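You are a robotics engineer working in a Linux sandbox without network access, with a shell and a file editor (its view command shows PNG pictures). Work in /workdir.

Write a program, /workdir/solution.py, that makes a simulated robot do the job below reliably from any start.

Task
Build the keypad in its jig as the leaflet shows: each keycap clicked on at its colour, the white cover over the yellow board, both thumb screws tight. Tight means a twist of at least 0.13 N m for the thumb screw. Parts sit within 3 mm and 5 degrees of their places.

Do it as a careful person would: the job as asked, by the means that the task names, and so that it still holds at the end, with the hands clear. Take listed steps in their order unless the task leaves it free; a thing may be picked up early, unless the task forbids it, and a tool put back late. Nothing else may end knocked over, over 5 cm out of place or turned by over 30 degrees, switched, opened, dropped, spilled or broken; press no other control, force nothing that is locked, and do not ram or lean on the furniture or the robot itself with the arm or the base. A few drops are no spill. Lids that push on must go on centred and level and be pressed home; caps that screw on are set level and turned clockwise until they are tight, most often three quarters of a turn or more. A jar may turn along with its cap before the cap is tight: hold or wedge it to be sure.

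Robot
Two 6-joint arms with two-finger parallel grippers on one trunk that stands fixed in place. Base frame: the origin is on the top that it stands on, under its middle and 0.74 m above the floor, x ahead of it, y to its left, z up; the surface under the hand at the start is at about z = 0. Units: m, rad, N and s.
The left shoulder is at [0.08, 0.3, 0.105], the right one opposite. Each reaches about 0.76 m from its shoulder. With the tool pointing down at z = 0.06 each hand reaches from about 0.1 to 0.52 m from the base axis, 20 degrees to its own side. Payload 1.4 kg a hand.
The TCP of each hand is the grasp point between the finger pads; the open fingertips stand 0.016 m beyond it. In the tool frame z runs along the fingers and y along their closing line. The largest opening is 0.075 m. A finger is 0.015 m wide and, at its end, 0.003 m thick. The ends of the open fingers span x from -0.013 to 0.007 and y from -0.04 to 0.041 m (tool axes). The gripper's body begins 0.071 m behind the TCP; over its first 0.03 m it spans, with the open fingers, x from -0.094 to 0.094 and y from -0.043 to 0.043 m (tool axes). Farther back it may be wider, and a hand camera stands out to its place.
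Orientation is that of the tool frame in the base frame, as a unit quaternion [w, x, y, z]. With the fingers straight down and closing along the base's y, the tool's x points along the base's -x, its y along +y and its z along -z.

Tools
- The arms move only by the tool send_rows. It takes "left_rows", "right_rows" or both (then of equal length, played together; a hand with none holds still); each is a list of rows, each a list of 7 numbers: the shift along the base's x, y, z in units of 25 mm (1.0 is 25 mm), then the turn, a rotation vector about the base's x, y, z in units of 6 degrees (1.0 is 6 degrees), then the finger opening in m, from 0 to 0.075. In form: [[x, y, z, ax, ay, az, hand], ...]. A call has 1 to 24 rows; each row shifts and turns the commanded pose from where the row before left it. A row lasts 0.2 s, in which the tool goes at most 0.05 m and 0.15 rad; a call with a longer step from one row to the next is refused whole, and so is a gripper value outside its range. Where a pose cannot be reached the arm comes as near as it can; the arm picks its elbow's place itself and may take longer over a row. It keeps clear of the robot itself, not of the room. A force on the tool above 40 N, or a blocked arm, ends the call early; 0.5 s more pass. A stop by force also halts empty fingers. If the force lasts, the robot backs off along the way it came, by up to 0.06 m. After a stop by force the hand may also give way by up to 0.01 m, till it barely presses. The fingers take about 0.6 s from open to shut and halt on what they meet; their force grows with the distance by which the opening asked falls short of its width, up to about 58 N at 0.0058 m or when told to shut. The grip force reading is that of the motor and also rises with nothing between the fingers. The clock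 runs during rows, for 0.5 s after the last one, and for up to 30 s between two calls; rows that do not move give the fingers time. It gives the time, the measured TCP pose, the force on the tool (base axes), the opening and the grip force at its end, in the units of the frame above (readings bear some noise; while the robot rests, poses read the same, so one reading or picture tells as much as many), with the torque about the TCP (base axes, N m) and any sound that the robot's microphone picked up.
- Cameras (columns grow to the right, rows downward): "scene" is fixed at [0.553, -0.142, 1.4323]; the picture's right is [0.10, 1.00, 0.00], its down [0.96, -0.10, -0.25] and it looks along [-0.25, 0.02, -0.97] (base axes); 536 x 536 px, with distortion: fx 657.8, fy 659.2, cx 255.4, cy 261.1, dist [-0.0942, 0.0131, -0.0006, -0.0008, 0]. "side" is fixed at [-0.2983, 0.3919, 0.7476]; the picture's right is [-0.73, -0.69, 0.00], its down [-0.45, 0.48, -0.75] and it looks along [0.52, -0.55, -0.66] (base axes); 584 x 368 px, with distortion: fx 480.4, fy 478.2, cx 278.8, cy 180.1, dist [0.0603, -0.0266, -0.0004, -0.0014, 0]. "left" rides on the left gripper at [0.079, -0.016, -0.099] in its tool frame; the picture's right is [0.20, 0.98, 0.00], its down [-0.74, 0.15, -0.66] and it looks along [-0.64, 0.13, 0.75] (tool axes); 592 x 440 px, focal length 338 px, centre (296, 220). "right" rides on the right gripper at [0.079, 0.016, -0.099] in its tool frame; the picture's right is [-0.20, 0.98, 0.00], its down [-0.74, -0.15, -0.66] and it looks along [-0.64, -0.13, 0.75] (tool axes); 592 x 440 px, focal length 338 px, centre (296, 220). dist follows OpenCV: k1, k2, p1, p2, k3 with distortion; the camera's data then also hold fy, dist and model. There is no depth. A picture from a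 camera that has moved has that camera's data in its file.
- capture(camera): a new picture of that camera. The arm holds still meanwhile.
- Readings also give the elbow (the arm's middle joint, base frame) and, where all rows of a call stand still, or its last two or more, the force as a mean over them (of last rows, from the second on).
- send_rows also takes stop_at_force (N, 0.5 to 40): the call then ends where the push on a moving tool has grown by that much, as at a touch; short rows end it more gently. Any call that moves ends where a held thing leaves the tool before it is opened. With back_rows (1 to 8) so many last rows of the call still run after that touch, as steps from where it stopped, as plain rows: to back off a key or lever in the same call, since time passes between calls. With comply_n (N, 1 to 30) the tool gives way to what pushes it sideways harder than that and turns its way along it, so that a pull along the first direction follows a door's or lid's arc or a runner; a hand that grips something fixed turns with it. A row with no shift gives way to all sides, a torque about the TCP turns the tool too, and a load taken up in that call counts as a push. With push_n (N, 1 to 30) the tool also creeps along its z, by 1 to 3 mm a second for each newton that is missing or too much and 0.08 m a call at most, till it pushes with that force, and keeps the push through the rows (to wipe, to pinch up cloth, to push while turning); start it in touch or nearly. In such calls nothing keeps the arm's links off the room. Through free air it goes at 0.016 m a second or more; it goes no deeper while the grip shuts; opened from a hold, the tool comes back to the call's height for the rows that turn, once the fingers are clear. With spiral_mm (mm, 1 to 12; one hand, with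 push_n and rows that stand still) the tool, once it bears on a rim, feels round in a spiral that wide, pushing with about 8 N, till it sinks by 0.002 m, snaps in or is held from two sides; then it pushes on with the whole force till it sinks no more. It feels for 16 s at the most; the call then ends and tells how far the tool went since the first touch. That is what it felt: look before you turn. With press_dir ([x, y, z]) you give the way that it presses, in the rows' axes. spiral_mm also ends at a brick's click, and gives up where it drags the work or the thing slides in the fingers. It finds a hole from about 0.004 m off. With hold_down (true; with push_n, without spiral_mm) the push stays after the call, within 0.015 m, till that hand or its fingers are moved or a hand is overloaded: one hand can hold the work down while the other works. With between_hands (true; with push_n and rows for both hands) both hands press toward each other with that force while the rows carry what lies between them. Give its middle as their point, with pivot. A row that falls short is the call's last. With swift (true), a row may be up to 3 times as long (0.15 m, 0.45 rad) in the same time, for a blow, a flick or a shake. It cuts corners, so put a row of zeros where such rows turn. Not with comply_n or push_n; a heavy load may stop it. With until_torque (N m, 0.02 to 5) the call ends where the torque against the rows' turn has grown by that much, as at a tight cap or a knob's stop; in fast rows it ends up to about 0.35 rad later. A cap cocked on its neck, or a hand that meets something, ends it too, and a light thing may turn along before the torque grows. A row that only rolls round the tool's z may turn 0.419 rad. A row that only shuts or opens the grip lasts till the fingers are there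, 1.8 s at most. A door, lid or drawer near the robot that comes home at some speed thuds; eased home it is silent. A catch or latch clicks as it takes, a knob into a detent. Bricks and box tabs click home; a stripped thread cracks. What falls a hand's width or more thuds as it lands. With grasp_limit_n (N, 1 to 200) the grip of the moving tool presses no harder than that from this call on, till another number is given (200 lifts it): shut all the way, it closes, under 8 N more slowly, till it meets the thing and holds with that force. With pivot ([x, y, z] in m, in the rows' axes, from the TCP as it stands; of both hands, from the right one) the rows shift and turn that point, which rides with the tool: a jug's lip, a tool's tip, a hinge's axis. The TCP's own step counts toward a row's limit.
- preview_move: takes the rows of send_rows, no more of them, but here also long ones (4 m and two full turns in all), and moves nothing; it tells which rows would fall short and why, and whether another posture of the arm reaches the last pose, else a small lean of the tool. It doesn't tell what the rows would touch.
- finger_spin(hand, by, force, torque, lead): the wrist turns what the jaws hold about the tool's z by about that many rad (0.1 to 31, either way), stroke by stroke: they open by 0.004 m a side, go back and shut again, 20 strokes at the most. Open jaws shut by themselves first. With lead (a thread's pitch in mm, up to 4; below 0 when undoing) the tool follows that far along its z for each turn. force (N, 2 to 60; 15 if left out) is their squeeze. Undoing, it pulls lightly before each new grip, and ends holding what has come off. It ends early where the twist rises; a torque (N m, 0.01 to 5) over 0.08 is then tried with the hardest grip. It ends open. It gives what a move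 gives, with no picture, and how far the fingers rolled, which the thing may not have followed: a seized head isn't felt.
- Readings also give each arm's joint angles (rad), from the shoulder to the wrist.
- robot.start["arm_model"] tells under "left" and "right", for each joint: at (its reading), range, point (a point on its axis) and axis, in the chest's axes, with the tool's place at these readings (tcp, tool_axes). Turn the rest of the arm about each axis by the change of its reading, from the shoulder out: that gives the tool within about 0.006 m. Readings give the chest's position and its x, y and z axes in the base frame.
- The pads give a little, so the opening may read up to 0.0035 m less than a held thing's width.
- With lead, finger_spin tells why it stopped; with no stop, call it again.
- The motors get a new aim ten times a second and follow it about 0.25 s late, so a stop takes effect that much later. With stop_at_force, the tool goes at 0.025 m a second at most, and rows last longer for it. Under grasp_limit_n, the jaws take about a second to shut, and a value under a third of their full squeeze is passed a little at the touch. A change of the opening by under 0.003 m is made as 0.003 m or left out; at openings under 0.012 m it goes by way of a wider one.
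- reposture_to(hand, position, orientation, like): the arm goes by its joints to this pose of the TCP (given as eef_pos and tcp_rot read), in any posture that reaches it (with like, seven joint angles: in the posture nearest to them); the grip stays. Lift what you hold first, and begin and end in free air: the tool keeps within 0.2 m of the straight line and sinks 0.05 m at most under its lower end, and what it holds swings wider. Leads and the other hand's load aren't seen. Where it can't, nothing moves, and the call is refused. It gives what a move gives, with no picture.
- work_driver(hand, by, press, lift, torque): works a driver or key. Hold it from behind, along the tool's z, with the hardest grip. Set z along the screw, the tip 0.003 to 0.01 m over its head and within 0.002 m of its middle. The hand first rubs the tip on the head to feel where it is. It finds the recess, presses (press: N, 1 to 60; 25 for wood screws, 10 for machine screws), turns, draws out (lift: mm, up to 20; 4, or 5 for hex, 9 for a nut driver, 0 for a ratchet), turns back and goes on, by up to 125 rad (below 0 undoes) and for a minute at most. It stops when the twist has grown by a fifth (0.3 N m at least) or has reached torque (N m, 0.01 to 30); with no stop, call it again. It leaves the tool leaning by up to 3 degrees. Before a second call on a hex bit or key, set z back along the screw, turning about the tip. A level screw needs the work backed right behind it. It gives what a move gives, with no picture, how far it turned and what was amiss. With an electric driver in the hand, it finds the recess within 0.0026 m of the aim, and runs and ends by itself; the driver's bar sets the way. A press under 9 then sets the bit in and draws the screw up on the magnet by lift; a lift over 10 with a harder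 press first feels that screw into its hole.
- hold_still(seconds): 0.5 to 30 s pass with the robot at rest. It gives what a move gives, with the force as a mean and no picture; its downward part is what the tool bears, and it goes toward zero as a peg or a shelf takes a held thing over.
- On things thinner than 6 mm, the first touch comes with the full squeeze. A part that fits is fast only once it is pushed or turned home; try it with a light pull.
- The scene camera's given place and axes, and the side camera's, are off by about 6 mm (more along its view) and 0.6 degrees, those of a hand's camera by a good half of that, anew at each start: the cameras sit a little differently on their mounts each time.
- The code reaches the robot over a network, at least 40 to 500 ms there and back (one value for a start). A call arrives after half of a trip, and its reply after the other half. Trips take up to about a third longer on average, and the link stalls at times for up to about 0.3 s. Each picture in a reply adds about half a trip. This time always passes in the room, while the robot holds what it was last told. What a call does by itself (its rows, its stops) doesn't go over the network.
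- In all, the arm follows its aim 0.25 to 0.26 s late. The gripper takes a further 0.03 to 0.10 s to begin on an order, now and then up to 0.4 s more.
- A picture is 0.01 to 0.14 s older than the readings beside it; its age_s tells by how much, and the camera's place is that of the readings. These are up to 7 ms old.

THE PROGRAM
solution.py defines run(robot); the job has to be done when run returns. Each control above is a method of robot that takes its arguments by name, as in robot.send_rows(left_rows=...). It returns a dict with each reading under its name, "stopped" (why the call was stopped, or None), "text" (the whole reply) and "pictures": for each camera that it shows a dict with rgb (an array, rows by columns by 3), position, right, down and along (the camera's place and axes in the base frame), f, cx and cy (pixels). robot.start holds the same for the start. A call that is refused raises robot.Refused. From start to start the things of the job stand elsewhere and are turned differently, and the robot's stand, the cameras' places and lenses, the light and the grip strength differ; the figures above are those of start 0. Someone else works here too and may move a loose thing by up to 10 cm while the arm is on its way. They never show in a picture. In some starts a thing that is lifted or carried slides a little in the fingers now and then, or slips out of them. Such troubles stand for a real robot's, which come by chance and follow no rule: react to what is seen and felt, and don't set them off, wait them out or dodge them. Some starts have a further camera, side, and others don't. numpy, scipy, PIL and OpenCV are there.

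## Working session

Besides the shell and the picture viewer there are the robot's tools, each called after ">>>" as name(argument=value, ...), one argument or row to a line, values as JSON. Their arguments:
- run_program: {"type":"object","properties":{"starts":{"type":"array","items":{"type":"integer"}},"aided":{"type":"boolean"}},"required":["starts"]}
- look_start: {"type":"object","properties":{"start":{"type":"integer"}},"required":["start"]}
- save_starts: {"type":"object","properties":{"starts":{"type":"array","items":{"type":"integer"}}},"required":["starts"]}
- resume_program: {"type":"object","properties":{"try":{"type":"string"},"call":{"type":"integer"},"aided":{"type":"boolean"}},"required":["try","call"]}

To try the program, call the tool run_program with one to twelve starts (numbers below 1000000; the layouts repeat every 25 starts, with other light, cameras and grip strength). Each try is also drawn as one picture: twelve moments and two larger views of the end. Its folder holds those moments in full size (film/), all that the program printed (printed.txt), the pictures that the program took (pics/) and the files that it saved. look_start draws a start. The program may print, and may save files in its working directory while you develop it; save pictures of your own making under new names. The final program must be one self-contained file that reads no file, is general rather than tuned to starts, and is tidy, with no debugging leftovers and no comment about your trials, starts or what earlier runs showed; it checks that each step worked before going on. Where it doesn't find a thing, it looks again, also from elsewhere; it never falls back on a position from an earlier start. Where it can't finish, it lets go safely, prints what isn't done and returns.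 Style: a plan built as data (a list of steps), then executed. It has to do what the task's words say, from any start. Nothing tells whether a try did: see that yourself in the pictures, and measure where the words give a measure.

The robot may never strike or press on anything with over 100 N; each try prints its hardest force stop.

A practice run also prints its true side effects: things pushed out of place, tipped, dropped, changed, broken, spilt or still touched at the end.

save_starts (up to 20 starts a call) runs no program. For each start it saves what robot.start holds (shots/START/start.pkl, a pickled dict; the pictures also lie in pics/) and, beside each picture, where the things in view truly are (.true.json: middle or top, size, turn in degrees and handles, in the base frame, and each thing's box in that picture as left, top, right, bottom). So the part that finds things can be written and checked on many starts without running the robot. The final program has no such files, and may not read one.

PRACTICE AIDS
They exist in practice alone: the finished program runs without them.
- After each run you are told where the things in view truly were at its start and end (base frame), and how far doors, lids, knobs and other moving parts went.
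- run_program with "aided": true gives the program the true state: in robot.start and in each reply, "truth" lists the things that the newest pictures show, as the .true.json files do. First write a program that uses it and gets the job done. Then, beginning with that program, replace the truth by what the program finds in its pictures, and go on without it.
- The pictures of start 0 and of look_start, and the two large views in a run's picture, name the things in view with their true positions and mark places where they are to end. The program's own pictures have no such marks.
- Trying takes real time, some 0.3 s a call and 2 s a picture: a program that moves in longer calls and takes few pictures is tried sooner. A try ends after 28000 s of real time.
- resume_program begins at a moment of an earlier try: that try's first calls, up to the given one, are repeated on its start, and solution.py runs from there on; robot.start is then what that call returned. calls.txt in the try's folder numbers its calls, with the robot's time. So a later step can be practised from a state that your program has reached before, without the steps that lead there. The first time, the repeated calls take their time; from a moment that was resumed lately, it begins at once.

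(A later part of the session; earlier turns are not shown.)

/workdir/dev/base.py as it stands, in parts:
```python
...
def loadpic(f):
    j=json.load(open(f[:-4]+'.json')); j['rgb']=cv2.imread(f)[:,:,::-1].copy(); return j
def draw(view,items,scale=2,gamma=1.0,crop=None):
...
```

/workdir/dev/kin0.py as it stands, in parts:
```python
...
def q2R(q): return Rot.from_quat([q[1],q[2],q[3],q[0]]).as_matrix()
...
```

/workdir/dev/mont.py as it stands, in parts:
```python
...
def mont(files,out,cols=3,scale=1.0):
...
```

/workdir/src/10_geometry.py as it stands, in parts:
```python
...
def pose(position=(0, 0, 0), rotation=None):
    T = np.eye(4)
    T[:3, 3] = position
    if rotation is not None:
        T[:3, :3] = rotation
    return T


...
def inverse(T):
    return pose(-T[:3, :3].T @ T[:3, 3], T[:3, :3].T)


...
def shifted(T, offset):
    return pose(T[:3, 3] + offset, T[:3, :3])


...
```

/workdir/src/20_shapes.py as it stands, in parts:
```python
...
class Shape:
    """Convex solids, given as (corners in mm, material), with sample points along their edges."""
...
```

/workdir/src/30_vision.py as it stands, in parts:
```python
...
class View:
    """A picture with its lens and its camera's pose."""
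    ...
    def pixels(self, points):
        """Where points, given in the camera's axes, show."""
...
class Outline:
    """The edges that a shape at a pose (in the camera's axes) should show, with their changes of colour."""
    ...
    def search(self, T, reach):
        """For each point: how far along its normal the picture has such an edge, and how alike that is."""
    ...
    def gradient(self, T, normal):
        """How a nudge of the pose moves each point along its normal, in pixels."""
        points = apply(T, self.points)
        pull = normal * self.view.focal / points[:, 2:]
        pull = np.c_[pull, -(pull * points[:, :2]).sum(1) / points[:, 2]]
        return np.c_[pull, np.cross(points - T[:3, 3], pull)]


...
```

```bash
cd /workdir && cat src/00_head.py src/10_geometry.py src/20_shapes.py src/30_vision.py
```

```text
from dataclasses import dataclass

import cv2
import numpy as np
from scipy.spatial import ConvexHull
from scipy.spatial.transform import Rotation

# ---------------------------------------------------------------- geometry

MM = 0.001
UP = np.array([0.0, 0.0, 1.0])
norm = np.linalg.norm


def unit(v):
    return v / norm(v, axis=-1, keepdims=True)


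def turn(vector):
    return Rotation.from_rotvec(vector).as_matrix()


def turn_of(matrix):
    return Rotation.from_matrix(matrix).as_rotvec()


def pose(position=(0, 0, 0), rotation=None):
    T = np.eye(4)
    T[:3, 3] = position
    if rotation is not None:
        T[:3, :3] = rotation
    return T


def flat(x, y, yaw=0.0, z=0.0):
    """The pose of something that lies level."""
    return pose((x, y, z), turn(UP * yaw))


def inverse(T):
    return pose(-T[:3, :3].T @ T[:3, 3], T[:3, :3].T)


def apply(T, points):
    return np.asarray(points) @ T[:3, :3].T + T[:3, 3]


def heading(T):
    return np.arctan2(T[1, 0], T[0, 0])


def tilt(T):
    return np.arccos(np.clip(T[2, 2], -1, 1))


def wrap(angle):
    return (angle + np.pi) % (2 * np.pi) - np.pi


def nudged(T, step):
    """T shifted and turned about its own origin by a six-vector in the parent's axes."""
    return pose(T[:3, 3] + step[:3], turn(step[3:]) @ T[:3, :3])


def difference(A, B):
    """The six-vector that nudges B into A."""
    return np.r_[A[:3, 3] - B[:3, 3], turn_of(A[:3, :3] @ B[:3, :3].T)]


def shifted(T, offset):
    return pose(T[:3, 3] + offset, T[:3, :3])


def spread(metres, degrees):
    """The information matrix of a pose that is known to within so much."""
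    return np.diag(np.r_[np.ones(3) * metres, np.ones(3) * np.radians(degrees)] ** -2.0)


# ---------------------------------------------------------------- shapes

COLOURS = dict(
    wood=(195, 160, 132), plate=(125, 125, 125), guide=(55, 85, 145), stop=(180, 48, 42),
    case=(72, 72, 76), floor=(55, 55, 59), brass=(170, 125, 35), hole=(45, 38, 32),
    yellow=(210, 162, 20), white=(222, 218, 212), steel=(135, 130, 126), stem=(205, 198, 182),
    red=(190, 50, 45), green=(48, 135, 65), blue=(48, 85, 175), orange=(222, 115, 38),
    black=(40, 38, 38), mint=(60, 160, 90), finger=(48, 45, 42))
PALETTE = np.array(list(COLOURS.values()), float)
MATERIAL = {name: i for i, name in enumerate(COLOURS)}


def box(x, y, length, width, low, high, corner=0.0):
    """The corners of an upright block, with its vertical edges rounded."""
    steps = np.radians([0, 45, 90] if corner else [45])
    outline = [(x + sx * (length / 2 - corner + corner * np.cos(a)), y + sy * (width / 2 - corner + corner * np.sin(a)))
               for sx in (-1, 1) for sy in (-1, 1) for a in steps]
    return np.array([(u, v, z) for u, v in outline for z in (low, high)])


def lathe(x, y, *rings, sides=20):
    """The corners of an upright round body, from its (diameter, height) rings."""
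    angles = np.arange(sides) * 2 * np.pi / sides
    return np.array([(x + d / 2 * np.cos(a), y + d / 2 * np.sin(a), z) for d, z in rings for a in angles])


class Shape:
    """Convex solids, given as (corners in mm, material), with sample points along their edges."""

    def __init__(self, solids, spacing=2.5):
        self.solids, self.planes, self.balls, self.materials = solids, [], [], []
        self.corners = np.vstack([corners for corners, _ in solids]) * MM
        ends, share, normals, first = [], [], [], 0
        for corners, material in solids:
            hull = ConvexHull(corners * MM)
            middle = corners.mean(0) * MM
            self.planes.append(np.unique(hull.equations.round(7), axis=0))
            self.balls.append((middle, norm(corners * MM - middle, axis=1).max()))
            self.materials.append(MATERIAL[material])
            thin = np.ptp(corners[:, 2]) < 0.3
            for face, others in enumerate(hull.neighbors):
                for k, other in enumerate(others):
                    a, b = hull.equations[face, :3], hull.equations[other, :3]
                    if other < face or a @ b > 0.9999 or (thin and max(a[2], b[2]) < 0.9):
                        continue
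                    i, j = np.delete(hull.simplices[face], k)
                    count = max(1, round(norm(corners[i] - corners[j]) / spacing))
                    for t in (np.arange(count) + 0.5) / count:
                        ends.append((first + i, first + j))
                        share.append(t)
                        normals.append((a, b))
            first += len(corners)
        self.ends, self.share, self.normals = np.array(ends), np.array(share)[:, None], np.array(normals)
        a, b = self.corners[self.ends[:, 0]], self.corners[self.ends[:, 1]]
        self.points, self.tangents = a + (b - a) * self.share, unit(b - a)
        self.sharp = (self.normals[:, 0] * self.normals[:, 1]).sum(1) < 0.6

    def cast(self, eye, rays):
        """Distance, material (-1 for none) and normal of what each unit ray meets first."""
        depth, material, normal = np.full(len(rays), np.inf), np.full(len(rays), -1), np.tile(UP, (len(rays), 1))
        for planes, (middle, radius), paint in zip(self.planes, self.balls, self.materials):
            near = np.flatnonzero((middle - eye) @ (middle - eye) - (rays @ (middle - eye)) ** 2 <= radius ** 2)
            if not len(near):
                continue
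            slope = rays[near] @ planes[:, :3].T
            reach = -(planes[:, :3] @ eye + planes[:, 3]) / np.where(slope == 0, 1e-12, slope)
            entry = np.where(slope < 0, reach, -np.inf)
            face, enter = entry.argmax(1), entry.max(1)
            hit = (enter < np.where(slope < 0, np.inf, reach).min(1)) & (enter > 0) & (enter < depth[near])
            near = near[hit]
            depth[near], material[near], normal[near] = enter[hit], paint, planes[face[hit], :3]
        return depth, material, normal


# ---------------------------------------------------------------- pictures

OPPONENT = np.array([[0.17, 0.22, 0.11], [0.8, -0.8, 0.0], [0.35, 0.35, -0.7]])


def tone(rgb):
    """Brightness and two hues; differences of it do not depend on the light's strength or cast."""
    return np.log(rgb + 14.0) @ OPPONENT.T


def likeness(seen, expected):
    return 2 * (seen * expected).sum(-1) / ((seen ** 2).sum(-1) + (expected ** 2).sum(-1) + 1e-9)


class View:
    """A picture with its lens and its camera's pose."""

    def __init__(self, picture):
        self.rgb = np.asarray(picture["rgb"], np.float32)
        axes = np.array([picture["right"], picture["down"], picture["along"]], float).T
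        self.T = pose(picture["position"], Rotation.from_matrix(axes).as_matrix())
        self.focal = np.array([picture["f"], picture.get("fy", picture["f"])])
        self.centre = np.array([picture["cx"], picture["cy"]]) - 0.5
        self.dist = np.array(picture.get("dist", np.zeros(5)), float)
        self.free = np.zeros(self.rgb.shape[:2], np.uint8)
        self.free[3:-3, 3:-3] = 1

    def pixels(self, points):
        """Where points, given in the camera's axes, show."""
        xy = np.clip(points[..., :2] / np.maximum(points[..., 2:], 1e-3), -9, 9)
        if self.dist.any():
            k1, k2, p1, p2, k3 = self.dist
            x, y, r2 = xy[..., 0], xy[..., 1], np.minimum((xy ** 2).sum(-1), 2.5)
            gain = 1 + r2 * (k1 + r2 * (k2 + r2 * k3))
            xy = np.stack([x * gain + 2 * p1 * x * y + p2 * (r2 + 2 * x * x),
                           y * gain + p1 * (r2 + 2 * y * y) + 2 * p2 * x * y], -1)
        return xy * self.focal + self.centre

    def shows(self, pixels):
        u, v = np.moveaxis(np.rint(pixels).astype(int), -1, 0)
        return self.free[np.clip(v, 0, self.free.shape[0] - 1), np.clip(u, 0, self.free.shape[1] - 1)] > 0

    def sample(self, pixels):
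        grid = pixels.reshape(len(pixels), -1, 2).astype(np.float32)
        colours = cv2.remap(self.rgb, grid, None, cv2.INTER_LINEAR, borderMode=cv2.BORDER_REPLICATE)
        return colours.reshape(pixels.shape[:-1] + (3,))


class Outline:
    """The edges that a shape at a pose (in the camera's axes) should show, with their changes of colour."""

    def __init__(self, view, shape, T, ground="wood", gap=1.5, most=700):
        self.view, eye = view, inverse(T)[:3, 3]
        facing = ((eye - shape.points)[:, None] * shape.normals).sum(-1) > 0
        seen = apply(T, shape.points)
        index = np.flatnonzero(((facing[:, 0] != facing[:, 1]) | (facing.all(1) & shape.sharp))
                               & (seen[:, 2] > 0.02) & view.shows(view.pixels(seen)))
        index = index[np.random.default_rng(0).permutation(len(index))[:3 * most]]
        points, tangents = shape.points[index], shape.tangents[index]
        rays, far = unit(points - eye), norm(points - eye, axis=1)
        across = np.cross(rays, tangents)
        side = across / (norm(across, axis=1, keepdims=True) + 1e-9) * gap / view.focal[0]
        depth, material, normal = shape.cast(eye, np.vstack([rays, unit(rays + side), unit(rays - side)]))
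        colour = PALETTE[np.where(material < 0, MATERIAL[ground], material)] * (0.62 + 0.38 * normal[:, 2:].clip(0))
        _, one, other = np.split(tone(colour), 3)
        keep = np.flatnonzero((depth[:len(index)] > far - 0.0004) & (norm(one - other, axis=1) > 0.12)
                              & (norm(across, axis=1) > 0.25))[:most]
        self.index, self.points, self.change = index[keep], points[keep], (one - other)[keep]
        self.materials = material.reshape(3, -1)[1:, keep].T
        self.tangents, self.side = tangents[keep], (side * far[:, None])[keep]

    def project(self, T):
        """The pixels of the edge points and the normals of the edges there."""
        at, ahead, beside = (self.view.pixels(apply(T, self.points + d)) for d in (0, self.tangents * 1e-4, self.side))
        normal = unit((ahead - at)[:, ::-1] * [1, -1] + 1e-12)
        return at, normal * np.sign(((beside - at) * normal).sum(1))[:, None]

    def search(self, T, reach):
        """For each point: how far along its normal the picture has such an edge, and how alike that is."""
        at, normal = self.project(T)
        steps, rows = np.arange(-reach - 2, reach + 3), np.arange(len(at))
        line = at[:, None] + steps[:, None] * normal[:, None]
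        along = (normal[:, ::-1] * [1, -1])[:, None]
        profile = sum(self.view.sample(line + k * along) for k in (-0.8, 0.8)) / 2
        ahead, behind = (profile[:, 3:-1] + profile[:, 4:]) / 2, (profile[:, 1:-3] + profile[:, :-4]) / 2
        alike = likeness(tone(ahead) - tone(behind), self.change[:, None])
        weights = (self.change @ OPPONENT)[:, None] / ((ahead + behind) / 2 + 14)
        slope = profile[:, 2:] - profile[:, :-2]
        before, here, after = ((s * weights).sum(-1) for s in (slope[:, :-2], slope[:, 1:-1], slope[:, 2:]))
        alike *= (here >= before) & (here > after) & (here > 0) & self.view.shows(line[:, 2:-2])
        best = (alike * np.exp(-0.5 * (steps[2:-2] / reach) ** 2)).argmax(1)
        before, here, after = before[rows, best], here[rows, best], after[rows, best]
        offset = steps[2:-2][best] + np.clip(0.5 * (before - after) / np.minimum(before - 2 * here + after, -1e-9), -1, 1)
        return at, normal, offset, np.where(alike[rows, best] > 0.3, alike[rows, best], 0)

    def gradient(self, T, normal):
        """How a nudge of the pose moves each point along its normal, in pixels."""
        points = apply(T, self.points)
        pull = normal * self.view.focal / points[:, 2:]
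        pull = np.c_[pull, -(pull * points[:, :2]).sum(1) / points[:, 2]]
        return np.c_[pull, np.cross(points - T[:3, 3], pull)]


@dataclass
class Fit:
    T: np.ndarray
    information: np.ndarray
    score: float = 0.0
    count: int = 0


def fit(view, shape, T, prior, ground="wood", reaches=(8, 5, 3, 2, 2), expected=None):
    """Refine a shape's pose in the camera's axes; the score is the share of its edges that are found."""
    expected = T if expected is None else expected
    for n, reach in enumerate(reaches):
        if n in (0, len(reaches) - 2):
            outline = Outline(view, shape, T, ground)
        if len(outline.points) < 8:
            return Fit(T, np.zeros((6, 6)))
        _, normal, offset, alike = outline.search(T, reach)
        J, step = outline.gradient(T, normal), np.zeros(6)
        trust = alike * np.minimum(norm(outline.change, axis=1) / 0.5, 1) * min(1.0, 150 / len(alike)) / 0.6 ** 2
        for scale in (reach / 1.5, reach / 2.5, reach / 3.5, reach / 3.5):
            weight = trust / (1 + ((offset - J @ step) / scale) ** 2) ** 2
            information = J.T @ (J * weight[:, None])
            step = np.linalg.solve(information + prior, J.T @ (weight * offset) + prior @ difference(expected, T))
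        T = nudged(T, step)
    found = (alike > 0) & (abs(offset - J @ step) < 1.0)
    strength = np.minimum(norm(outline.change, axis=1), 0.6)
    return Fit(T, information, float(strength @ found / strength.sum()), int(found.sum()))


def best_shifts(view, shape, T, reach, ground="wood"):
    """Slide the shape's outline over the picture: the pose where it matches best, and how well."""
    outline = Outline(view, shape, T, ground, gap=2.0, most=160)
    if len(outline.points) < 8:
        return T, 0.0
    if not hasattr(view, "tones"):
        view.tones = tone(cv2.GaussianBlur(view.rgb, (0, 0), 1.2)).astype(np.float32)
    at, normal = outline.project(T)
    steps = np.arange(-reach, reach + 1, 2.0)
    shifts = np.stack(np.meshgrid(steps, steps), -1).reshape(-1, 2)
    grid = (at[:, None] + shifts).astype(np.float32)
    one, other = (cv2.remap(view.tones, grid + np.float32(k * normal[:, None]), None, cv2.INTER_LINEAR,
                            borderMode=cv2.BORDER_REPLICATE) for k in (2.5, -2.5))
    alike = likeness(one - other, outline.change[:, None].astype(np.float32)).clip(0) ** 2
    score = np.where(view.shows(grid), alike, 0.1).mean(0)
    best = (score * (1 - 0.15 * (shifts ** 2).sum(1) / reach ** 2)).argmax()
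    middle = apply(T, outline.points).mean(0)
    goal = middle + np.r_[shifts[best] / view.focal * middle[2], 0]
    return pose(rotation=turn(np.cross(unit(middle), unit(goal)))) @ T, float(score[best])
```

```bash
cd /workdir && cat dev/base.py dev/models.py dev/kin0.py dev/expl_head.py dev/mont.py; cat /tmp/t6.py
```

```text
import glob,json,pickle,sys,os
for _f in ('00_head','10_geometry','20_shapes','30_vision'):
    exec(compile(open(f'/workdir/src/{_f}.py').read(),_f,'exec'))
from mont import mont
np.set_printoptions(precision=2,suppress=True,linewidth=170)
def loadpic(f):
    j=json.load(open(f[:-4]+'.json')); j['rgb']=cv2.imread(f)[:,:,::-1].copy(); return j
def draw(view,items,scale=2,gamma=1.0,crop=None):
    im=(255*(view.rgb/255)**gamma).astype(np.uint8)[:,:,::-1]
    im=cv2.resize(im,None,fx=scale,fy=scale,interpolation=cv2.INTER_CUBIC)
    for it in items:
        sh,T=it[:2]; o=Outline(view,sh,T,*it[2:],most=2000)
        if len(o.points)==0: continue
        at,n,off,al=o.search(T,2)
        for p,f,a in zip(at,off,al):
            q=(p+0.5)*scale-0.5
            cv2.circle(im,(int(q[0]*16),int(q[1]*16)),int(7*scale),(0,255,0) if a>0 and abs(f)<1 else (255,0,255),-1,cv2.LINE_AA,4)
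    if crop: im=im[int(crop[1]*scale):int(crop[3]*scale),int(crop[0]*scale):int(crop[2]*scale)]
    return im
from base import *
KEYS=['red','green','blue','orange','black']
P=dict(
board=dict(x0=-74,pitch=32,y=12.5,sql=21.2,sqw=18,sw=11.9,swh=3.8,stem=4.0,stemh=8.8,hx=88,hy=-14.1,hd=4.0,cx=76,cy=2.9,cl=8.8,cw=26,ch=9.8,th=1.6),
cover=dict(x0=-74,pitch=32,y=12.5,hd=16.7,sx=106,sd=6.7,stl=21.8,stw=3,h=23,w=56),
jig=dict(L=300,W=99.6,h=8,gx=95.2,gy=28.9,gl=29.8,gw=9.8,gh=8,sh=10,ch=2.6,cz=2,sx=123,sl=49.8,ey=18,el=13.8,px=0),
case=dict(h=12,wall=3,px=88,py=14.5,pd=8.6,ph=14,bx=106,bd=12,bh=30.5,bi=5.2,w=56,lx=117.3,lt=3,lw=46,lh=16,gd=10,gz=7))
def board(p):
    # origin: top face
    S=[(box(0,0,190,46,-1.6,0),'yellow'),(box(p['cx'],p['cy'],p['cl'],p['cw'],0,p['ch']),'mint')]
    for i,c in enumerate(KEYS):
        for s in(-1,1):
            x,y=p['x0']+i*p['pitch'],s*p['y']
            S+=[(box(x,y,p['sql'],p['sqw'],0,0.02,1.5),c),(box(x,y,p['sw'],p['sw'],0,p['swh']-0.05),'black'),(box(x,y,p['sw'],p['sw'],p['swh']-0.05,p['swh']),'steel'),(lathe(x,y,(p['stem'],p['swh']),(p['stem'],p['stemh']-1.5),(p['stem']-1.5,p['stemh']),sides=8),'stem')]
    for s in(-1,1): S.append((lathe(s*p['hx'],p['hy'],(p['hd'],0),(p['hd'],0.02),sides=12),'hole'))
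    return S
def cover(p):
    S=[(box(0,0,244,p['w'],-p['h'],0,4),'white')]
    for i,c in enumerate(KEYS):
        x=p['x0']+i*p['pitch']
        S.append((box(x,0,p['stl'],p['stw'],0,0.02),c))
        for s in(-1,1): S.append((lathe(x,s*p['y'],(p['hd'],0),(p['hd'],0.02)),'hole'))
    for s in(-1,1): S.append((lathe(s*p['sx'],0,(p['sd'],0),(p['sd'],0.02),sides=12),'hole'))
    return S
def wedge(along,length,inner,p,axis):
    s=np.sign(inner); a=abs(inner)
    prof=[(a,0),(a,p['gh']-p.get('cz',p['ch'])),(a+p['ch'],p['gh']),(a+p['gw'],p['gh']),(a+p['gw'],0)]
    v=np.array([(along+e*length/2,s*u,z) for e in(-1,1) for u,z in prof])
    return v if axis==0 else v[:,[1,0,2]]
def jig(p):
    S=[(box(p['px'],0,p['L'],p['W'],-p['h'],0),'plate'),(wedge(0,p['sl'],-p['sx'],dict(p,gh=p['sh']),1),'stop')]
    for s in(-1,1):
        S.append((wedge(s*p['ey'],p['el'],p['sx'],p,1),'guide'))
        for t in(-1,1): S.append((wedge(t*p['gx'],p['gl'],s*p['gy'],p,0),'guide'))
    return S
def case(p):
    w=p['wall']; W=p['w']
    S=[(box(0,0,244,W,0,2.5,4),'floor')]
    for s in(-1,1):
        S+=[(box(0,s*(W/2-w/2),238,w,0,p['h']),'case'),(box(s*(122-w/2),0,w,W-6,0,p['h']),'case')]
        S+=[(lathe(s*p['bx'],0,(p['bd'],2),(p['bd'],p['bh']-0.1)),'case'),(lathe(s*p['bx'],0,(p['bd'],p['bh']-0.1),(p['bd'],p['bh'])),'brass'),(lathe(s*p['bx'],0,(p['bi'],p['bh']),(p['bi'],p['bh']+0.02),sides=12),'hole')]
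        S.append((box(s*p['lx'],0,p['lt'],p['lw'],2,p['lh']),'case'))
        for x in(-1,0,1): S.append((lathe(x*p['px'],s*p['py'],(p['pd'],2),(p['pd'],p['ph']),sides=16),'case'))
    return S
BUILD=dict(board=board,cover=cover,jig=jig,case=case)
WORLD=dict(board=flat(0.274,0.174,np.radians(-94),0.0146),cover=flat(0.471,0.225,np.radians(29),0.023),case=flat(0.152-0.0065*np.cos(np.radians(98))*0,-0.003-0.006,np.radians(98),0),jig=flat(0.338,-0.13,np.radians(-90.5),0.008))
def closed_mask(v,side):
    poly=np.array([(295,160),(322,160),(345,215),(420,300),(440,350),(440,410),(520,420),(520,440),(120,440),(120,350),(195,335),(200,290),(275,210)])
    if side=='right': poly=poly*[-1,1]+[603,0]
    cv2.fillPoly(v.free,[poly.astype(np.int32)],0)
import numpy as np
from scipy.spatial.transform import Rotation as Rot
def q2R(q): return Rot.from_quat([q[1],q[2],q[3],q[0]]).as_matrix()
DOWN=np.diag([-1.,1,-1])
def Rz(a): return Rot.from_euler('z',a,degrees=True).as_matrix()
def Ry(a): return Rot.from_euler('y',a,degrees=True).as_matrix()
def Rx(a): return Rot.from_euler('x',a,degrees=True).as_matrix()
def rv(v): return Rot.from_rotvec(v).as_matrix()
class Kin:
    def __init__(s,start,h):
        m=start['arm_model'][h]; use=[0,1,3,4,5,6]; c=np.array(start['chest position'])
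        s.at=np.array(m['at'])[use]; s.rng=np.array(m['range'])[use]
        s.pt=np.array(m['point'])[use]+c; s.ax=np.array(m['axis'])[use]; s.ax/=np.linalg.norm(s.ax,axis=1)[:,None]
        s.p=np.array(m['tcp'])+c; s.R=Rot.from_matrix(np.array(m['tool_axes']).T).as_matrix()
    def fk(s,q):
        R=np.eye(3);t=np.zeros(3);P=[];A=[]
        for i in range(6):
            P.append(R@s.pt[i]+t);A.append(R@s.ax[i])
            r=rv(s.ax[i]*(q[i]-s.at[i])); t=t+R@(s.pt[i]-r@s.pt[i]); R=R@r
        p=R@s.p+t; A=np.array(A);P=np.array(P)
        return p,R@s.R,np.vstack([np.cross(A,p-P).T,A.T]),P
    def ik(s,p,R,q):
        q=np.array(q,float)
        for _ in range(40):
            a,B,J,_=s.fk(q); e=np.r_[p-a,Rot.from_matrix(R@B.T).as_rotvec()]
            if np.abs(e).max()<1e-5: break
            d=J.T@np.linalg.solve(J@J.T+1e-4*np.eye(6),e); q=q+d*min(1,0.5/np.abs(d).max())
        return q,np.minimum(q-s.rng[:,0],s.rng[:,1]-q).min() if np.abs(e).max()<1e-3 else -9
import time, os, pickle
class X:
    def __init__(s,robot):
        s.r=robot; s.s=robot.start; s.K={h:Kin(s.s,h) for h in ('left','right')} if 'arm_model' in s.s else None
        s.cmd={h:[np.array(s.s[h+'_eef_pos']),q2R(s.s[h+'_tcp_rot'])] for h in ('left','right')}
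        s.o=s.s; s.n=0; s.log=[]
    def go(s,h,p,R,w=0.075,still=2,step=0.03,quiet=False,**kw):
        p=np.array(p,float)
        if s.K:
            q,m=s.K[h].ik(p,R,np.array(s.o[h+'_joint angles'])[[0,1,3,4,5,6]])
            if m<0.01: print('SKIP infeasible',h,p,q.round(2),m); return s.o
        d=p-s.cmd[h][0]; r=Rot.from_matrix(R@s.cmd[h][1].T).as_rotvec()
        n=int(max(1,np.ceil(np.linalg.norm(d)/step),np.ceil(np.linalg.norm(r)/0.12)))
        rows=[list(d/n/0.025)+list(np.degrees(r)/n/6)+[w]]*n+[[0]*6+[w]]*still
        t=time.time()
        while rows:
            o=s.r.send_rows(**{h+'_rows':rows[:24]},**kw); rows=rows[24:]; s.n+=1
        s.o=o
        s.cmd[h]=[p,R]
        e=np.array(o[h+'_eef_pos'])-p
        er=np.degrees(Rot.from_matrix(q2R(o[h+'_tcp_rot'])@R.T).as_rotvec())
        if not quiet: print(s.n,h[0],p.round(4),'err',np.round(e*1000,1),er.round(1),'F',o[h+'_ft_force'],o[h+'_width'],o['stopped'],[k for k in o if 'reach' in k or 'sound' in k],o['clock'],round(time.time()-t,2))
        return o
    def cap(s,h):
        t=time.time();o=s.r.capture(camera=h); s.n+=1
        s.log.append(dict(n=s.n,cam=h,pic={k:v for k,v in o['pictures'][h].items() if k!='rgb'},read={k:v for k,v in s.o.items() if k not in('pictures','text')},truth=o.get('truth')))
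        pickle.dump(s.log,open('log.pkl','wb'))
        return o
import cv2,numpy as np,sys,glob
def mont(files,out,cols=3,scale=1.0):
    ims=[]
    for f in files:
        i=cv2.imread(f) if isinstance(f,str) else f
        i=cv2.resize(i,None,fx=scale,fy=scale,interpolation=cv2.INTER_CUBIC if scale>1 else cv2.INTER_AREA)
        if isinstance(f,str): cv2.putText(i,f.split('/')[-1][:-4],(4,14),0,0.5,(0,255,255),1)
        ims.append(i)
    h=max(i.shape[0] for i in ims);w=max(i.shape[1] for i in ims)
    W=np.zeros((h*((len(ims)+cols-1)//cols),w*min(cols,len(ims)),3),np.uint8)
    for k,i in enumerate(ims): W[k//cols*h:k//cols*h+i.shape[0],k%cols*w:k%cols*w+i.shape[1]]=i
    cv2.imwrite(out,W)
if __name__=='__main__':
    d=sys.argv[1]; cols=int(sys.argv[2]); sc=float(sys.argv[3])
    d=glob.glob(f'/workdir/runs/{d}*')[0]
    mont([glob.glob(f'{d}/pics/{int(n):03d}_*.png')[0] for n in sys.argv[4:]],'/tmp/v.png',cols,sc)
import sys; sys.path.insert(0,'/workdir/dev')
from base import *
from kin0 import q2R
p=dict(xa0=7,xb0=-2.5,t0=2.5,z0=16,xa1=7,xb1=-18,t1=7.3,z1=-10.5,xa2=7,xb2=-41,t2=20,z2=-51,g0=0,g1=0,g2=0)
def fingers(p,w):
    S=[]
    for s in(-1,1):
        ring=lambda i:[(x,s*(w/2+y),p[f'z{i}']) for x,y in((p[f'xa{i}'],p[f'g{i}']),(p[f'xb{i}'],p[f'g{i}']),(p[f'xa{i}']-0.01,p[f't{i}']),(p[f'xb{i}']+0.3,p[f'g{i}']+2))]
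        S+=[(np.array(ring(0)+ring(1)),'finger'),(np.array(ring(1)+ring(2)),'finger')]
    return S
def mount(rd,h,v): return inverse(pose(rd[h+'_eef_pos'],q2R(rd[h+'_tcp_rot'])))@v.T
G=[]
log=pickle.load(open('runs/007_start0/log.pkl','rb'))[-8:]; f=sorted(glob.glob('runs/007*/pics/*.png'))[-8:]
for k in(0,4):
    vs=[(View(loadpic(f[i])),log[i]['read'][log[i]['cam']+'_width']*1e3) for i in range(k,k+4)]
    G.append(dict(vs=vs,T0=inverse(mount(log[k]['read'],log[k]['cam'],vs[0][0])),h=log[k]['cam']))
for i in range(1,25):
    st=pickle.load(open(f'shots/{i}/start.pkl','rb'))
    for h in('left','right'):
        v=View(st['pictures'][h]); G.append(dict(vs=[(v,st[h+'_width']*1e3)],T0=inverse(mount(st,h,v)),h=h))
sh=Shape(fingers(p,75),1.5)
for g in G:
    for v,w in g['vs']: v.free[330:]=0
    T,s=best_shifts(g['vs'][0][0],sh,g['T0'],24); T=pose(T[:3,3],g['T0'][:3,:3]); g['T']=fit(g['vs'][0][0],sh,T,spread(0.01,0.5),reaches=(12,10,8,6,4,3,2)).T
free=[n for n in p if n not in('xa0','z0','g0','z2','g1','g2','xa1')]
for it,reach in enumerate([6,5,4,3,3,2,2,2,2,2]):
    H=np.eye(len(free))*0.5; gr=np.zeros(len(free)); sc=[]
    for g in G:
        A=spread(0.004,0.4); a=A@difference(g['T0'],g['T']); B=np.zeros((6,len(free)))
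        for v,w in g['vs']:
            sh=Shape(fingers(p,w),1.5); D=[]
            for n in free:
                q=dict(p);q[n]+=0.01; dV=(np.vstack([c for c,_ in fingers(q,w)])*MM-sh.corners)/0.01
                D.append(dV[sh.ends[:,0]]*(1-sh.share)+dV[sh.ends[:,1]]*sh.share)
            D=np.array(D); T=g['T']; ol=Outline(v,sh,T); at,n,off,al=ol.search(T,reach); J=ol.gradient(T,n); Jp=np.einsum('kni,ni->nk',D[:,ol.index]@T[:3,:3].T,J[:,:3])
            wt=al/(1+(off/(reach/2.5))**2)**2*(norm(ol.change,axis=1)>0.3); A=A+J.T@(J*wt[:,None]); B+=J.T@(Jp*wt[:,None]); a+=J.T@(wt*off); H+=Jp.T@(Jp*wt[:,None]); gr+=Jp.T@(wt*off); sc.append(((al>0)&(abs(off)<1))[norm(ol.change,axis=1)>0.3].mean())
        H-=B.T@np.linalg.solve(A,B); gr-=B.T@np.linalg.solve(A,a); g['s']=(A,a,B)
    d=np.linalg.solve(H,gr)
    for n,x in zip(free,d): p[n]=round(p[n]+float(x),2)
    for g in G: A,a,B=g['s']; g['T']=nudged(g['T'],np.linalg.solve(A,a-B@d))
print(p,np.round(sc,1))
for h in('left','right'):
    D=np.array([difference(inverse(g['T']),inverse(g['T0'])) for g in G if g['h']==h]); print(h,'first',D[0,:3]*1e3,np.degrees(D[0,3:]),'mean',D[:,:3].mean(0)*1e3,np.degrees(D[:,3:].mean(0)),'sd',D[:,:3].std(0)*1e3,np.degrees(D[:,3:].std(0)))
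    M=np.array([inverse(g['T0']) for g in G if g['h']==h]); print(M.mean(0).round(4).tolist(),M.std(0)[:3,3]*1e3)
pickle.dump({g['h']:inverse(g['T'])for g in G[:2]},open('/tmp/mounts.pkl','wb'))
mont([draw(g['vs'][k][0],[(Shape(fingers(p,g['vs'][k][1]),1.5),g['T'])],2,0.7,(100,130,500,340)) for g in G[:2] for k in(1,3)],'/tmp/v.png',2)
```

```bash
cd /workdir && ls runs/007_start0/pics | tail -9 && python3 - <<'E'
import sys; sys.path.insert(0,'dev')
from base import *
f=sorted(glob.glob('runs/007*/pics/*.png'))[-8:]
ims=[(255*(cv2.imread(x)/255.)**0.6).astype(np.uint8) for x in f]
mont([ims[i] for i in (0,2,4,7)],'/tmp/v.png',2,1.3)
E
```

```text
109_left.png
113_right.json
113_right.png
115_right.json
115_right.png
118_right.json
118_right.png
120_right.json
120_right.png
```

View /tmp/v.png

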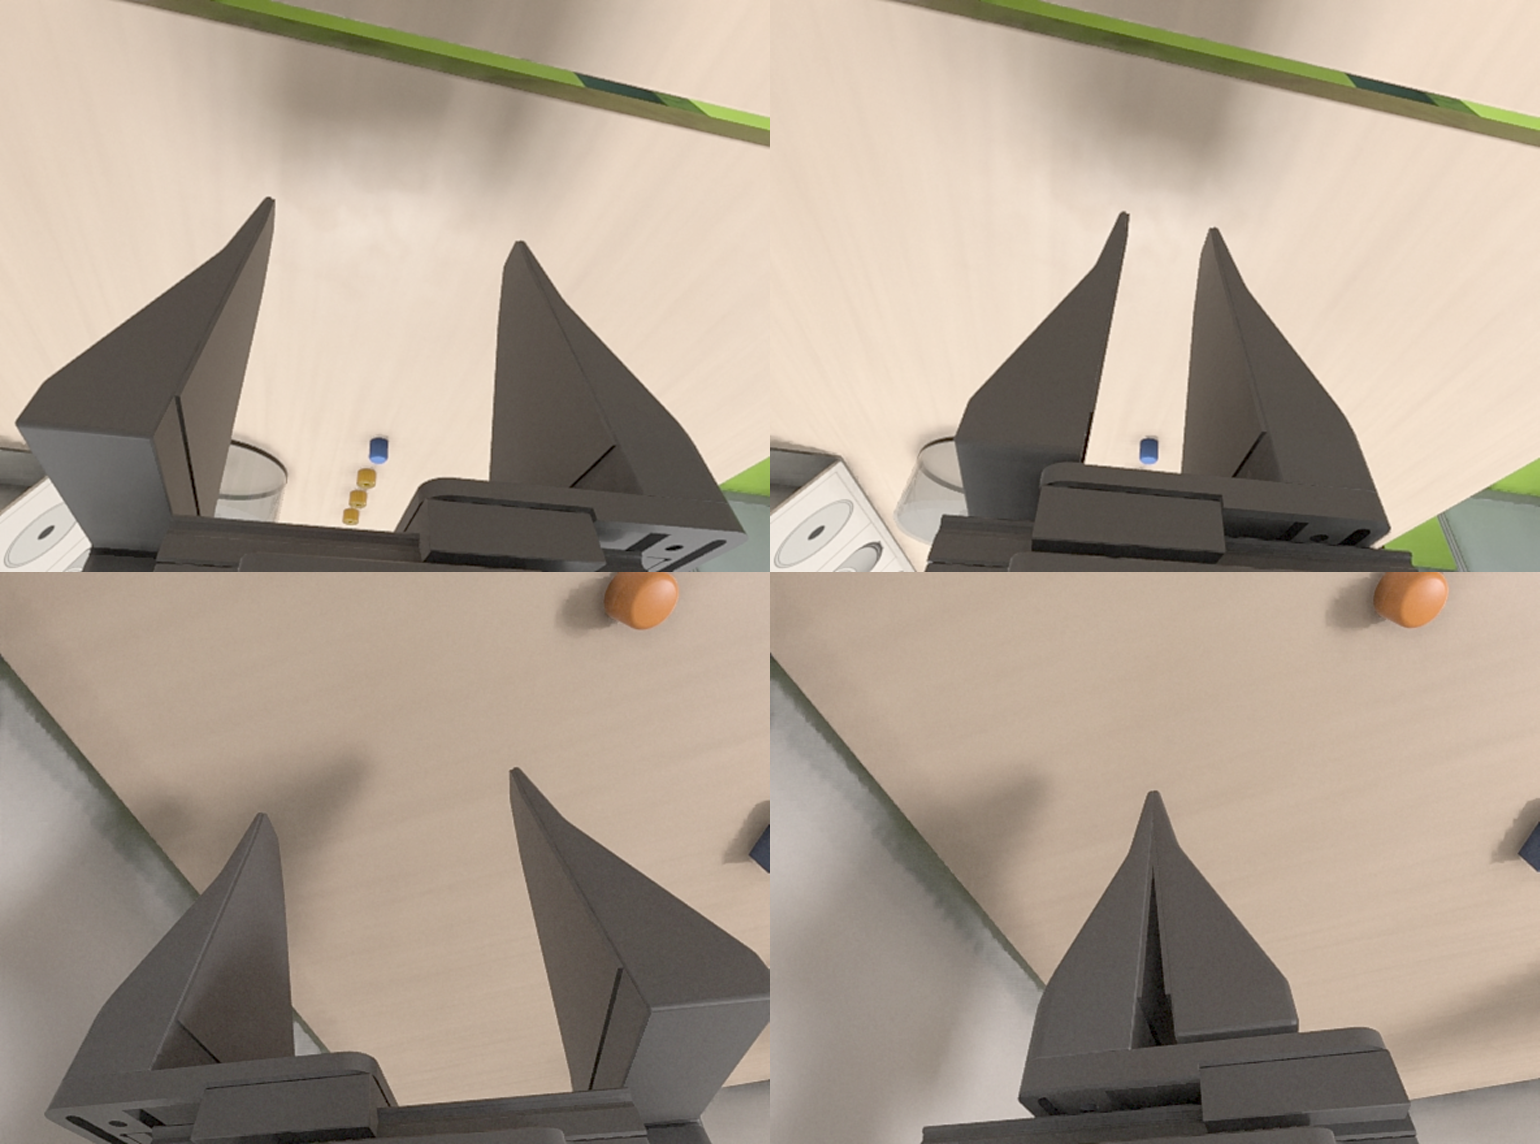

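```bash
cd /workdir && python3 - <<'E'
import sys; sys.path.insert(0,'dev')
from base import *
f=sorted(glob.glob('runs/007*/pics/*.png'))[-8:]
ims=[(255*(cv2.imread(x)/255.)**0.6).astype(np.uint8) for x in f]
def crop(i,x,y):
    c=cv2.resize(ims[i][y:y+70,x:x+60],None,fx=8,fy=8,interpolation=cv2.INTER_CUBIC)
    for k in range(0,70,10):
        cv2.line(c,(0,k*8+4),(8,k*8+4),(0,0,255)); cv2.putText(c,str(y+k),(10,k*8+10),0,0.4,(0,0,255))
    for k in range(0,60,10):
        cv2.line(c,(k*8+4,0),(k*8+4,8),(0,0,255)); cv2.putText(c,str(x+k),(k*8,22),0,0.4,(255,0,0))
    return c
mont([crop(0,165,140),crop(0,380,175),crop(3,275,155),crop(4,170,175),crop(4,380,140),crop(7,265,160)],'/tmp/v.png',3)
E
```

```text
(no output)
```

View /tmp/v.png

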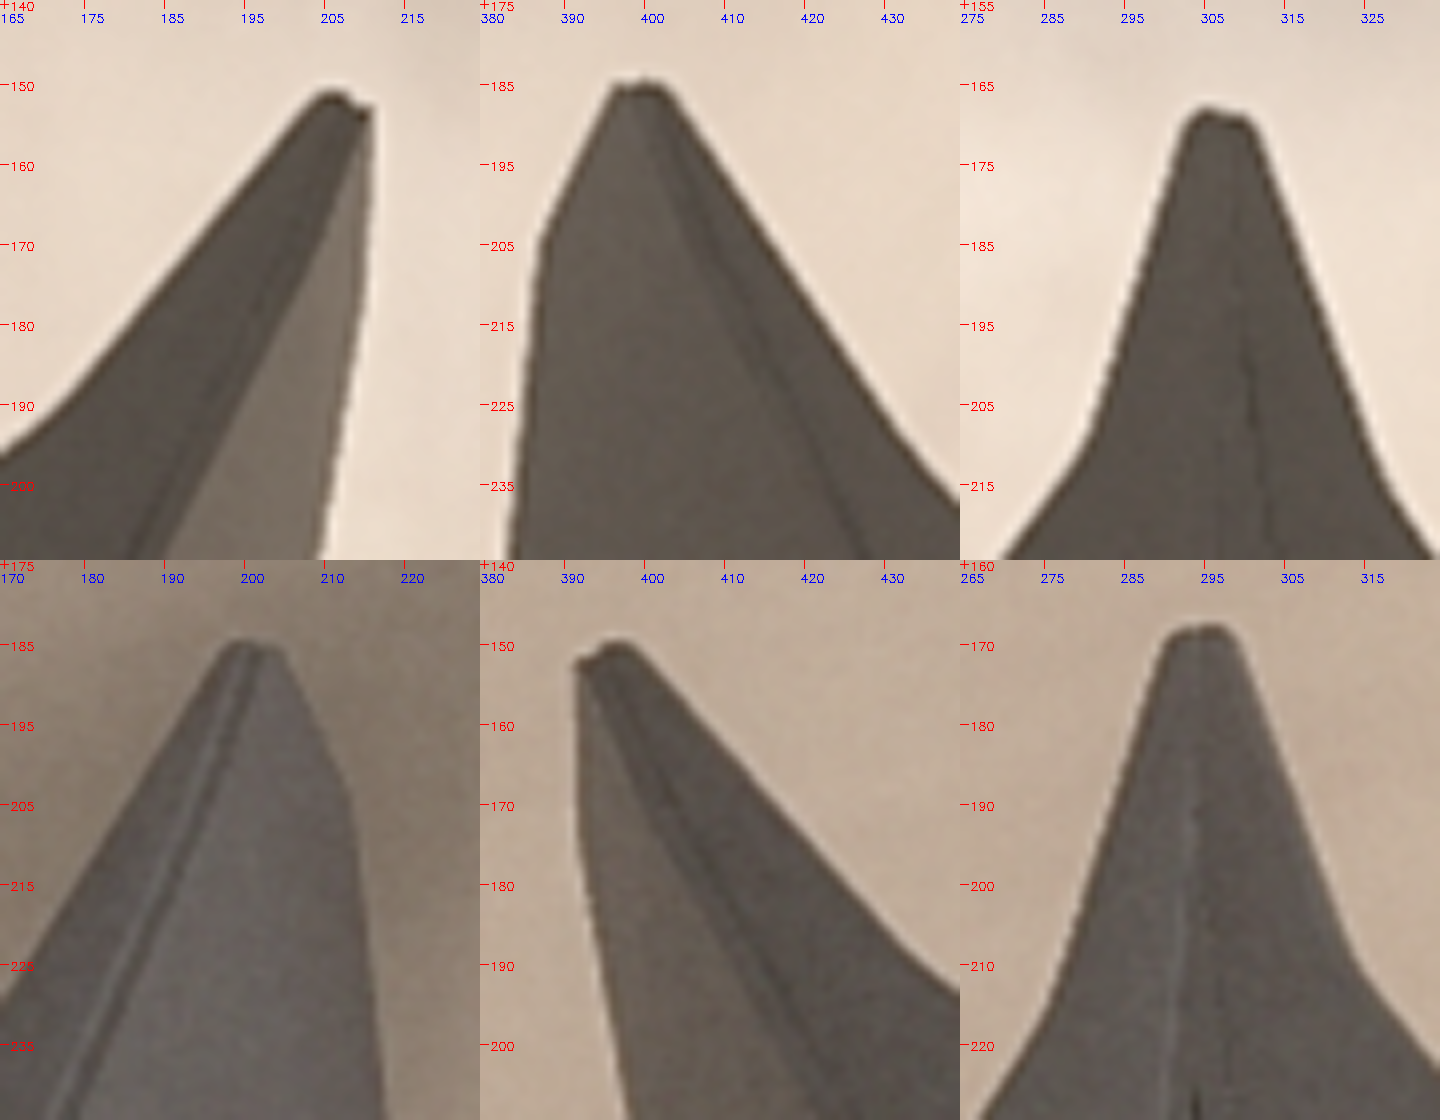

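```bash
cd /workdir && cat > /tmp/t7.py <<'E'
import sys; sys.path.insert(0,'/workdir/dev')
from base import *
from kin0 import q2R
from scipy.optimize import least_squares
def mount(rd,h,v): return inverse(pose(rd[h+'_eef_pos'],q2R(rd[h+'_tcp_rot'])))@v.T
log=pickle.load(open('runs/007_start0/log.pkl','rb'))[-8:]; f=sorted(glob.glob('runs/007*/pics/*.png'))[-8:]
for k,pts,far,knee,closed in((0,[(211.0,152.5),(396,184.7)],(386.5,205),[(172,192),(434,231)],(306.8,168.3)),(4,[(204.5,185),(391.5,151.7)],(213,204),[(168,227),(432,188)],(294.3,167.8))):
    v=View(loadpic(f[k])); h=log[k]['cam']; M=mount(log[k]['read'],h,v); w=log[k]['read'][h+'_width']
    print([log[i]['read'][h+'_width'] for i in range(k,k+4)])
    def pr(P,c): return v.pixels((np.array(P)-c)@M[:3,:3])
    r=least_squares(lambda c:(pr([(0.007,-w/2,0.016),(0.007,w/2,0.016)],c)-pts).ravel(),M[:3,3])
    c=r.x; print(h,(c-M[:3,3])*1e3,r.fun, 'closed',pr([(0.007,0,0.016)],c),closed)
    s=1 if h=='left' else -1
    r=least_squares(lambda a:(pr([(a[0],s*w/2,a[1])],c)-far).ravel(),[0,0.016]); print('far corner',r.x*1e3)
    r=least_squares(lambda a:(pr([(a[0],-w/2-a[1],a[2]),(a[0],w/2+a[1],a[2])],c)-knee).ravel(),[0.007,0.007,-0.01]); print('knee',r.x*1e3,r.fun)
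E
python3 /tmp/t7.py
```

```text
[0.0748, 0.0496, 0.0246, 0.0]
left [-1.48 -3.22  2.86] [ 0.01 -0.07 -0.01  0.07] closed [[306.98 169.21]] (306.8, 168.3)
far corner [-3.55 15.64]
knee [  8.02   6.93 -11.82] [ 0.16 -1.03 -0.18  1.14]
[0.075, 0.05, 0.025, 0.0]
right [-2.09 -1.15  1.71] [-0.01 -0.08  0.01  0.07] closed [[294.55 168.96]] (294.3, 167.8)
far corner [-2.84 15.66]
knee [  9.23   6.47 -11.42] [ 0.3   1.88 -0.27 -1.69]
```

```bash
cd /workdir && cat > /tmp/t6.py <<'E'
import sys; sys.path.insert(0,'/workdir/dev')
from base import *
from kin0 import q2R
p=dict(xa0=7,xb0=-3.2,t0=1.7,z0=16.2,xa1=7,xb1=-18,t1=6.8,z1=-11.5,xa2=7,xb2=-41,t2=20,z2=-55,g0=0,g1=0,g2=0,u0=1.2,u1=2,u2=2)
def fingers(p,w):
    S=[]
    for s in(-1,1):
        ring=lambda i:[(x,s*(w/2+y),p[f'z{i}']) for x,y in((p[f'xa{i}'],p[f'g{i}']),(p[f'xb{i}'],p[f'g{i}']),(p[f'xa{i}'],p[f't{i}']),(p[f'xb{i}'],p[f'g{i}']+p[f'u{i}']))]
        S+=[(np.array(ring(0)+ring(1)),'finger'),(np.array(ring(1)+ring(2)),'finger')]
    return S
def mount(rd,h,v): return inverse(pose(rd[h+'_eef_pos'],q2R(rd[h+'_tcp_rot'])))@v.T
G=[]
log=pickle.load(open('runs/007_start0/log.pkl','rb'))[-8:]; f=sorted(glob.glob('runs/007*/pics/*.png'))[-8:]
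for k,d in((0,[-1.48,-3.22,2.86]),(4,[-2.09,-1.15,1.71])):
    vs=[(View(loadpic(f[i])),log[i]['read'][log[i]['cam']+'_width']*1e3) for i in range(k,k+4)]
    M=mount(log[k]['read'],log[k]['cam'],vs[0][0])
    G.append(dict(vs=vs,T0=inverse(M),T=inverse(shifted(M,np.array(d)*MM)),h=log[k]['cam']))
for g in G:
    for v,w in g['vs']: v.free[300:]=0
free=['t0','xb1','t1','z1','xb2','t2','g2','g1']
for it,reach in enumerate([8,6,5,4,3,3,2,2,2]):
    H=np.eye(len(free))*0.5; gr=np.zeros(len(free)); sc=[]
    for g in G:
        for v,w in g['vs']:
            sh=Shape(fingers(p,w),1.0); D=[]
            for n in free:
                q=dict(p);q[n]+=0.01; dV=(np.vstack([c for c,_ in fingers(q,w)])*MM-sh.corners)/0.01
                D.append(dV[sh.ends[:,0]]*(1-sh.share)+dV[sh.ends[:,1]]*sh.share)
            D=np.array(D); T=g['T']; ol=Outline(v,sh,T); at,n,off,al=ol.search(T,reach); J=ol.gradient(T,n); Jp=np.einsum('kni,ni->nk',D[:,ol.index]@T[:3,:3].T,J[:,:3])
            sil=(ol.materials<0).any(1)
            wt=al/(1+(off/(reach/2.5))**2)**2*sil; H+=Jp.T@(Jp*wt[:,None]); gr+=Jp.T@(wt*off); sc.append(((al>0)&(abs(off)<1))[sil].mean())
    d=np.linalg.solve(H,gr)
    for n,x in zip(free,d): p[n]=round(p[n]+float(x),2)
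print(p,np.round(sc,2))
mont([draw(g['vs'][k][0],[(Shape(fingers(p,g['vs'][k][1]),1.0),g['T'])],2,0.7,(100,130,500,340)) for g in G[:2] for k in(0,1,3)],'/tmp/v.png',2)
E
python3 /tmp/t6.py
```

```text
{'xa0': 7, 'xb0': -3.2, 't0': 2.93, 'z0': 16.2, 'xa1': 7, 'xb1': -23.13, 't1': 6.9, 'z1': -6.99, 'xa2': 7, 'xb2': -53.01, 't2': 24.61, 'z2': -55, 'g0': 0, 'g1': 0.21, 'g2': 1.71, 'u0': 1.2, 'u1': 2, 'u2': 2} [0.76 0.75 0.66 0.18 0.8  0.81 0.84 0.1 ]
```

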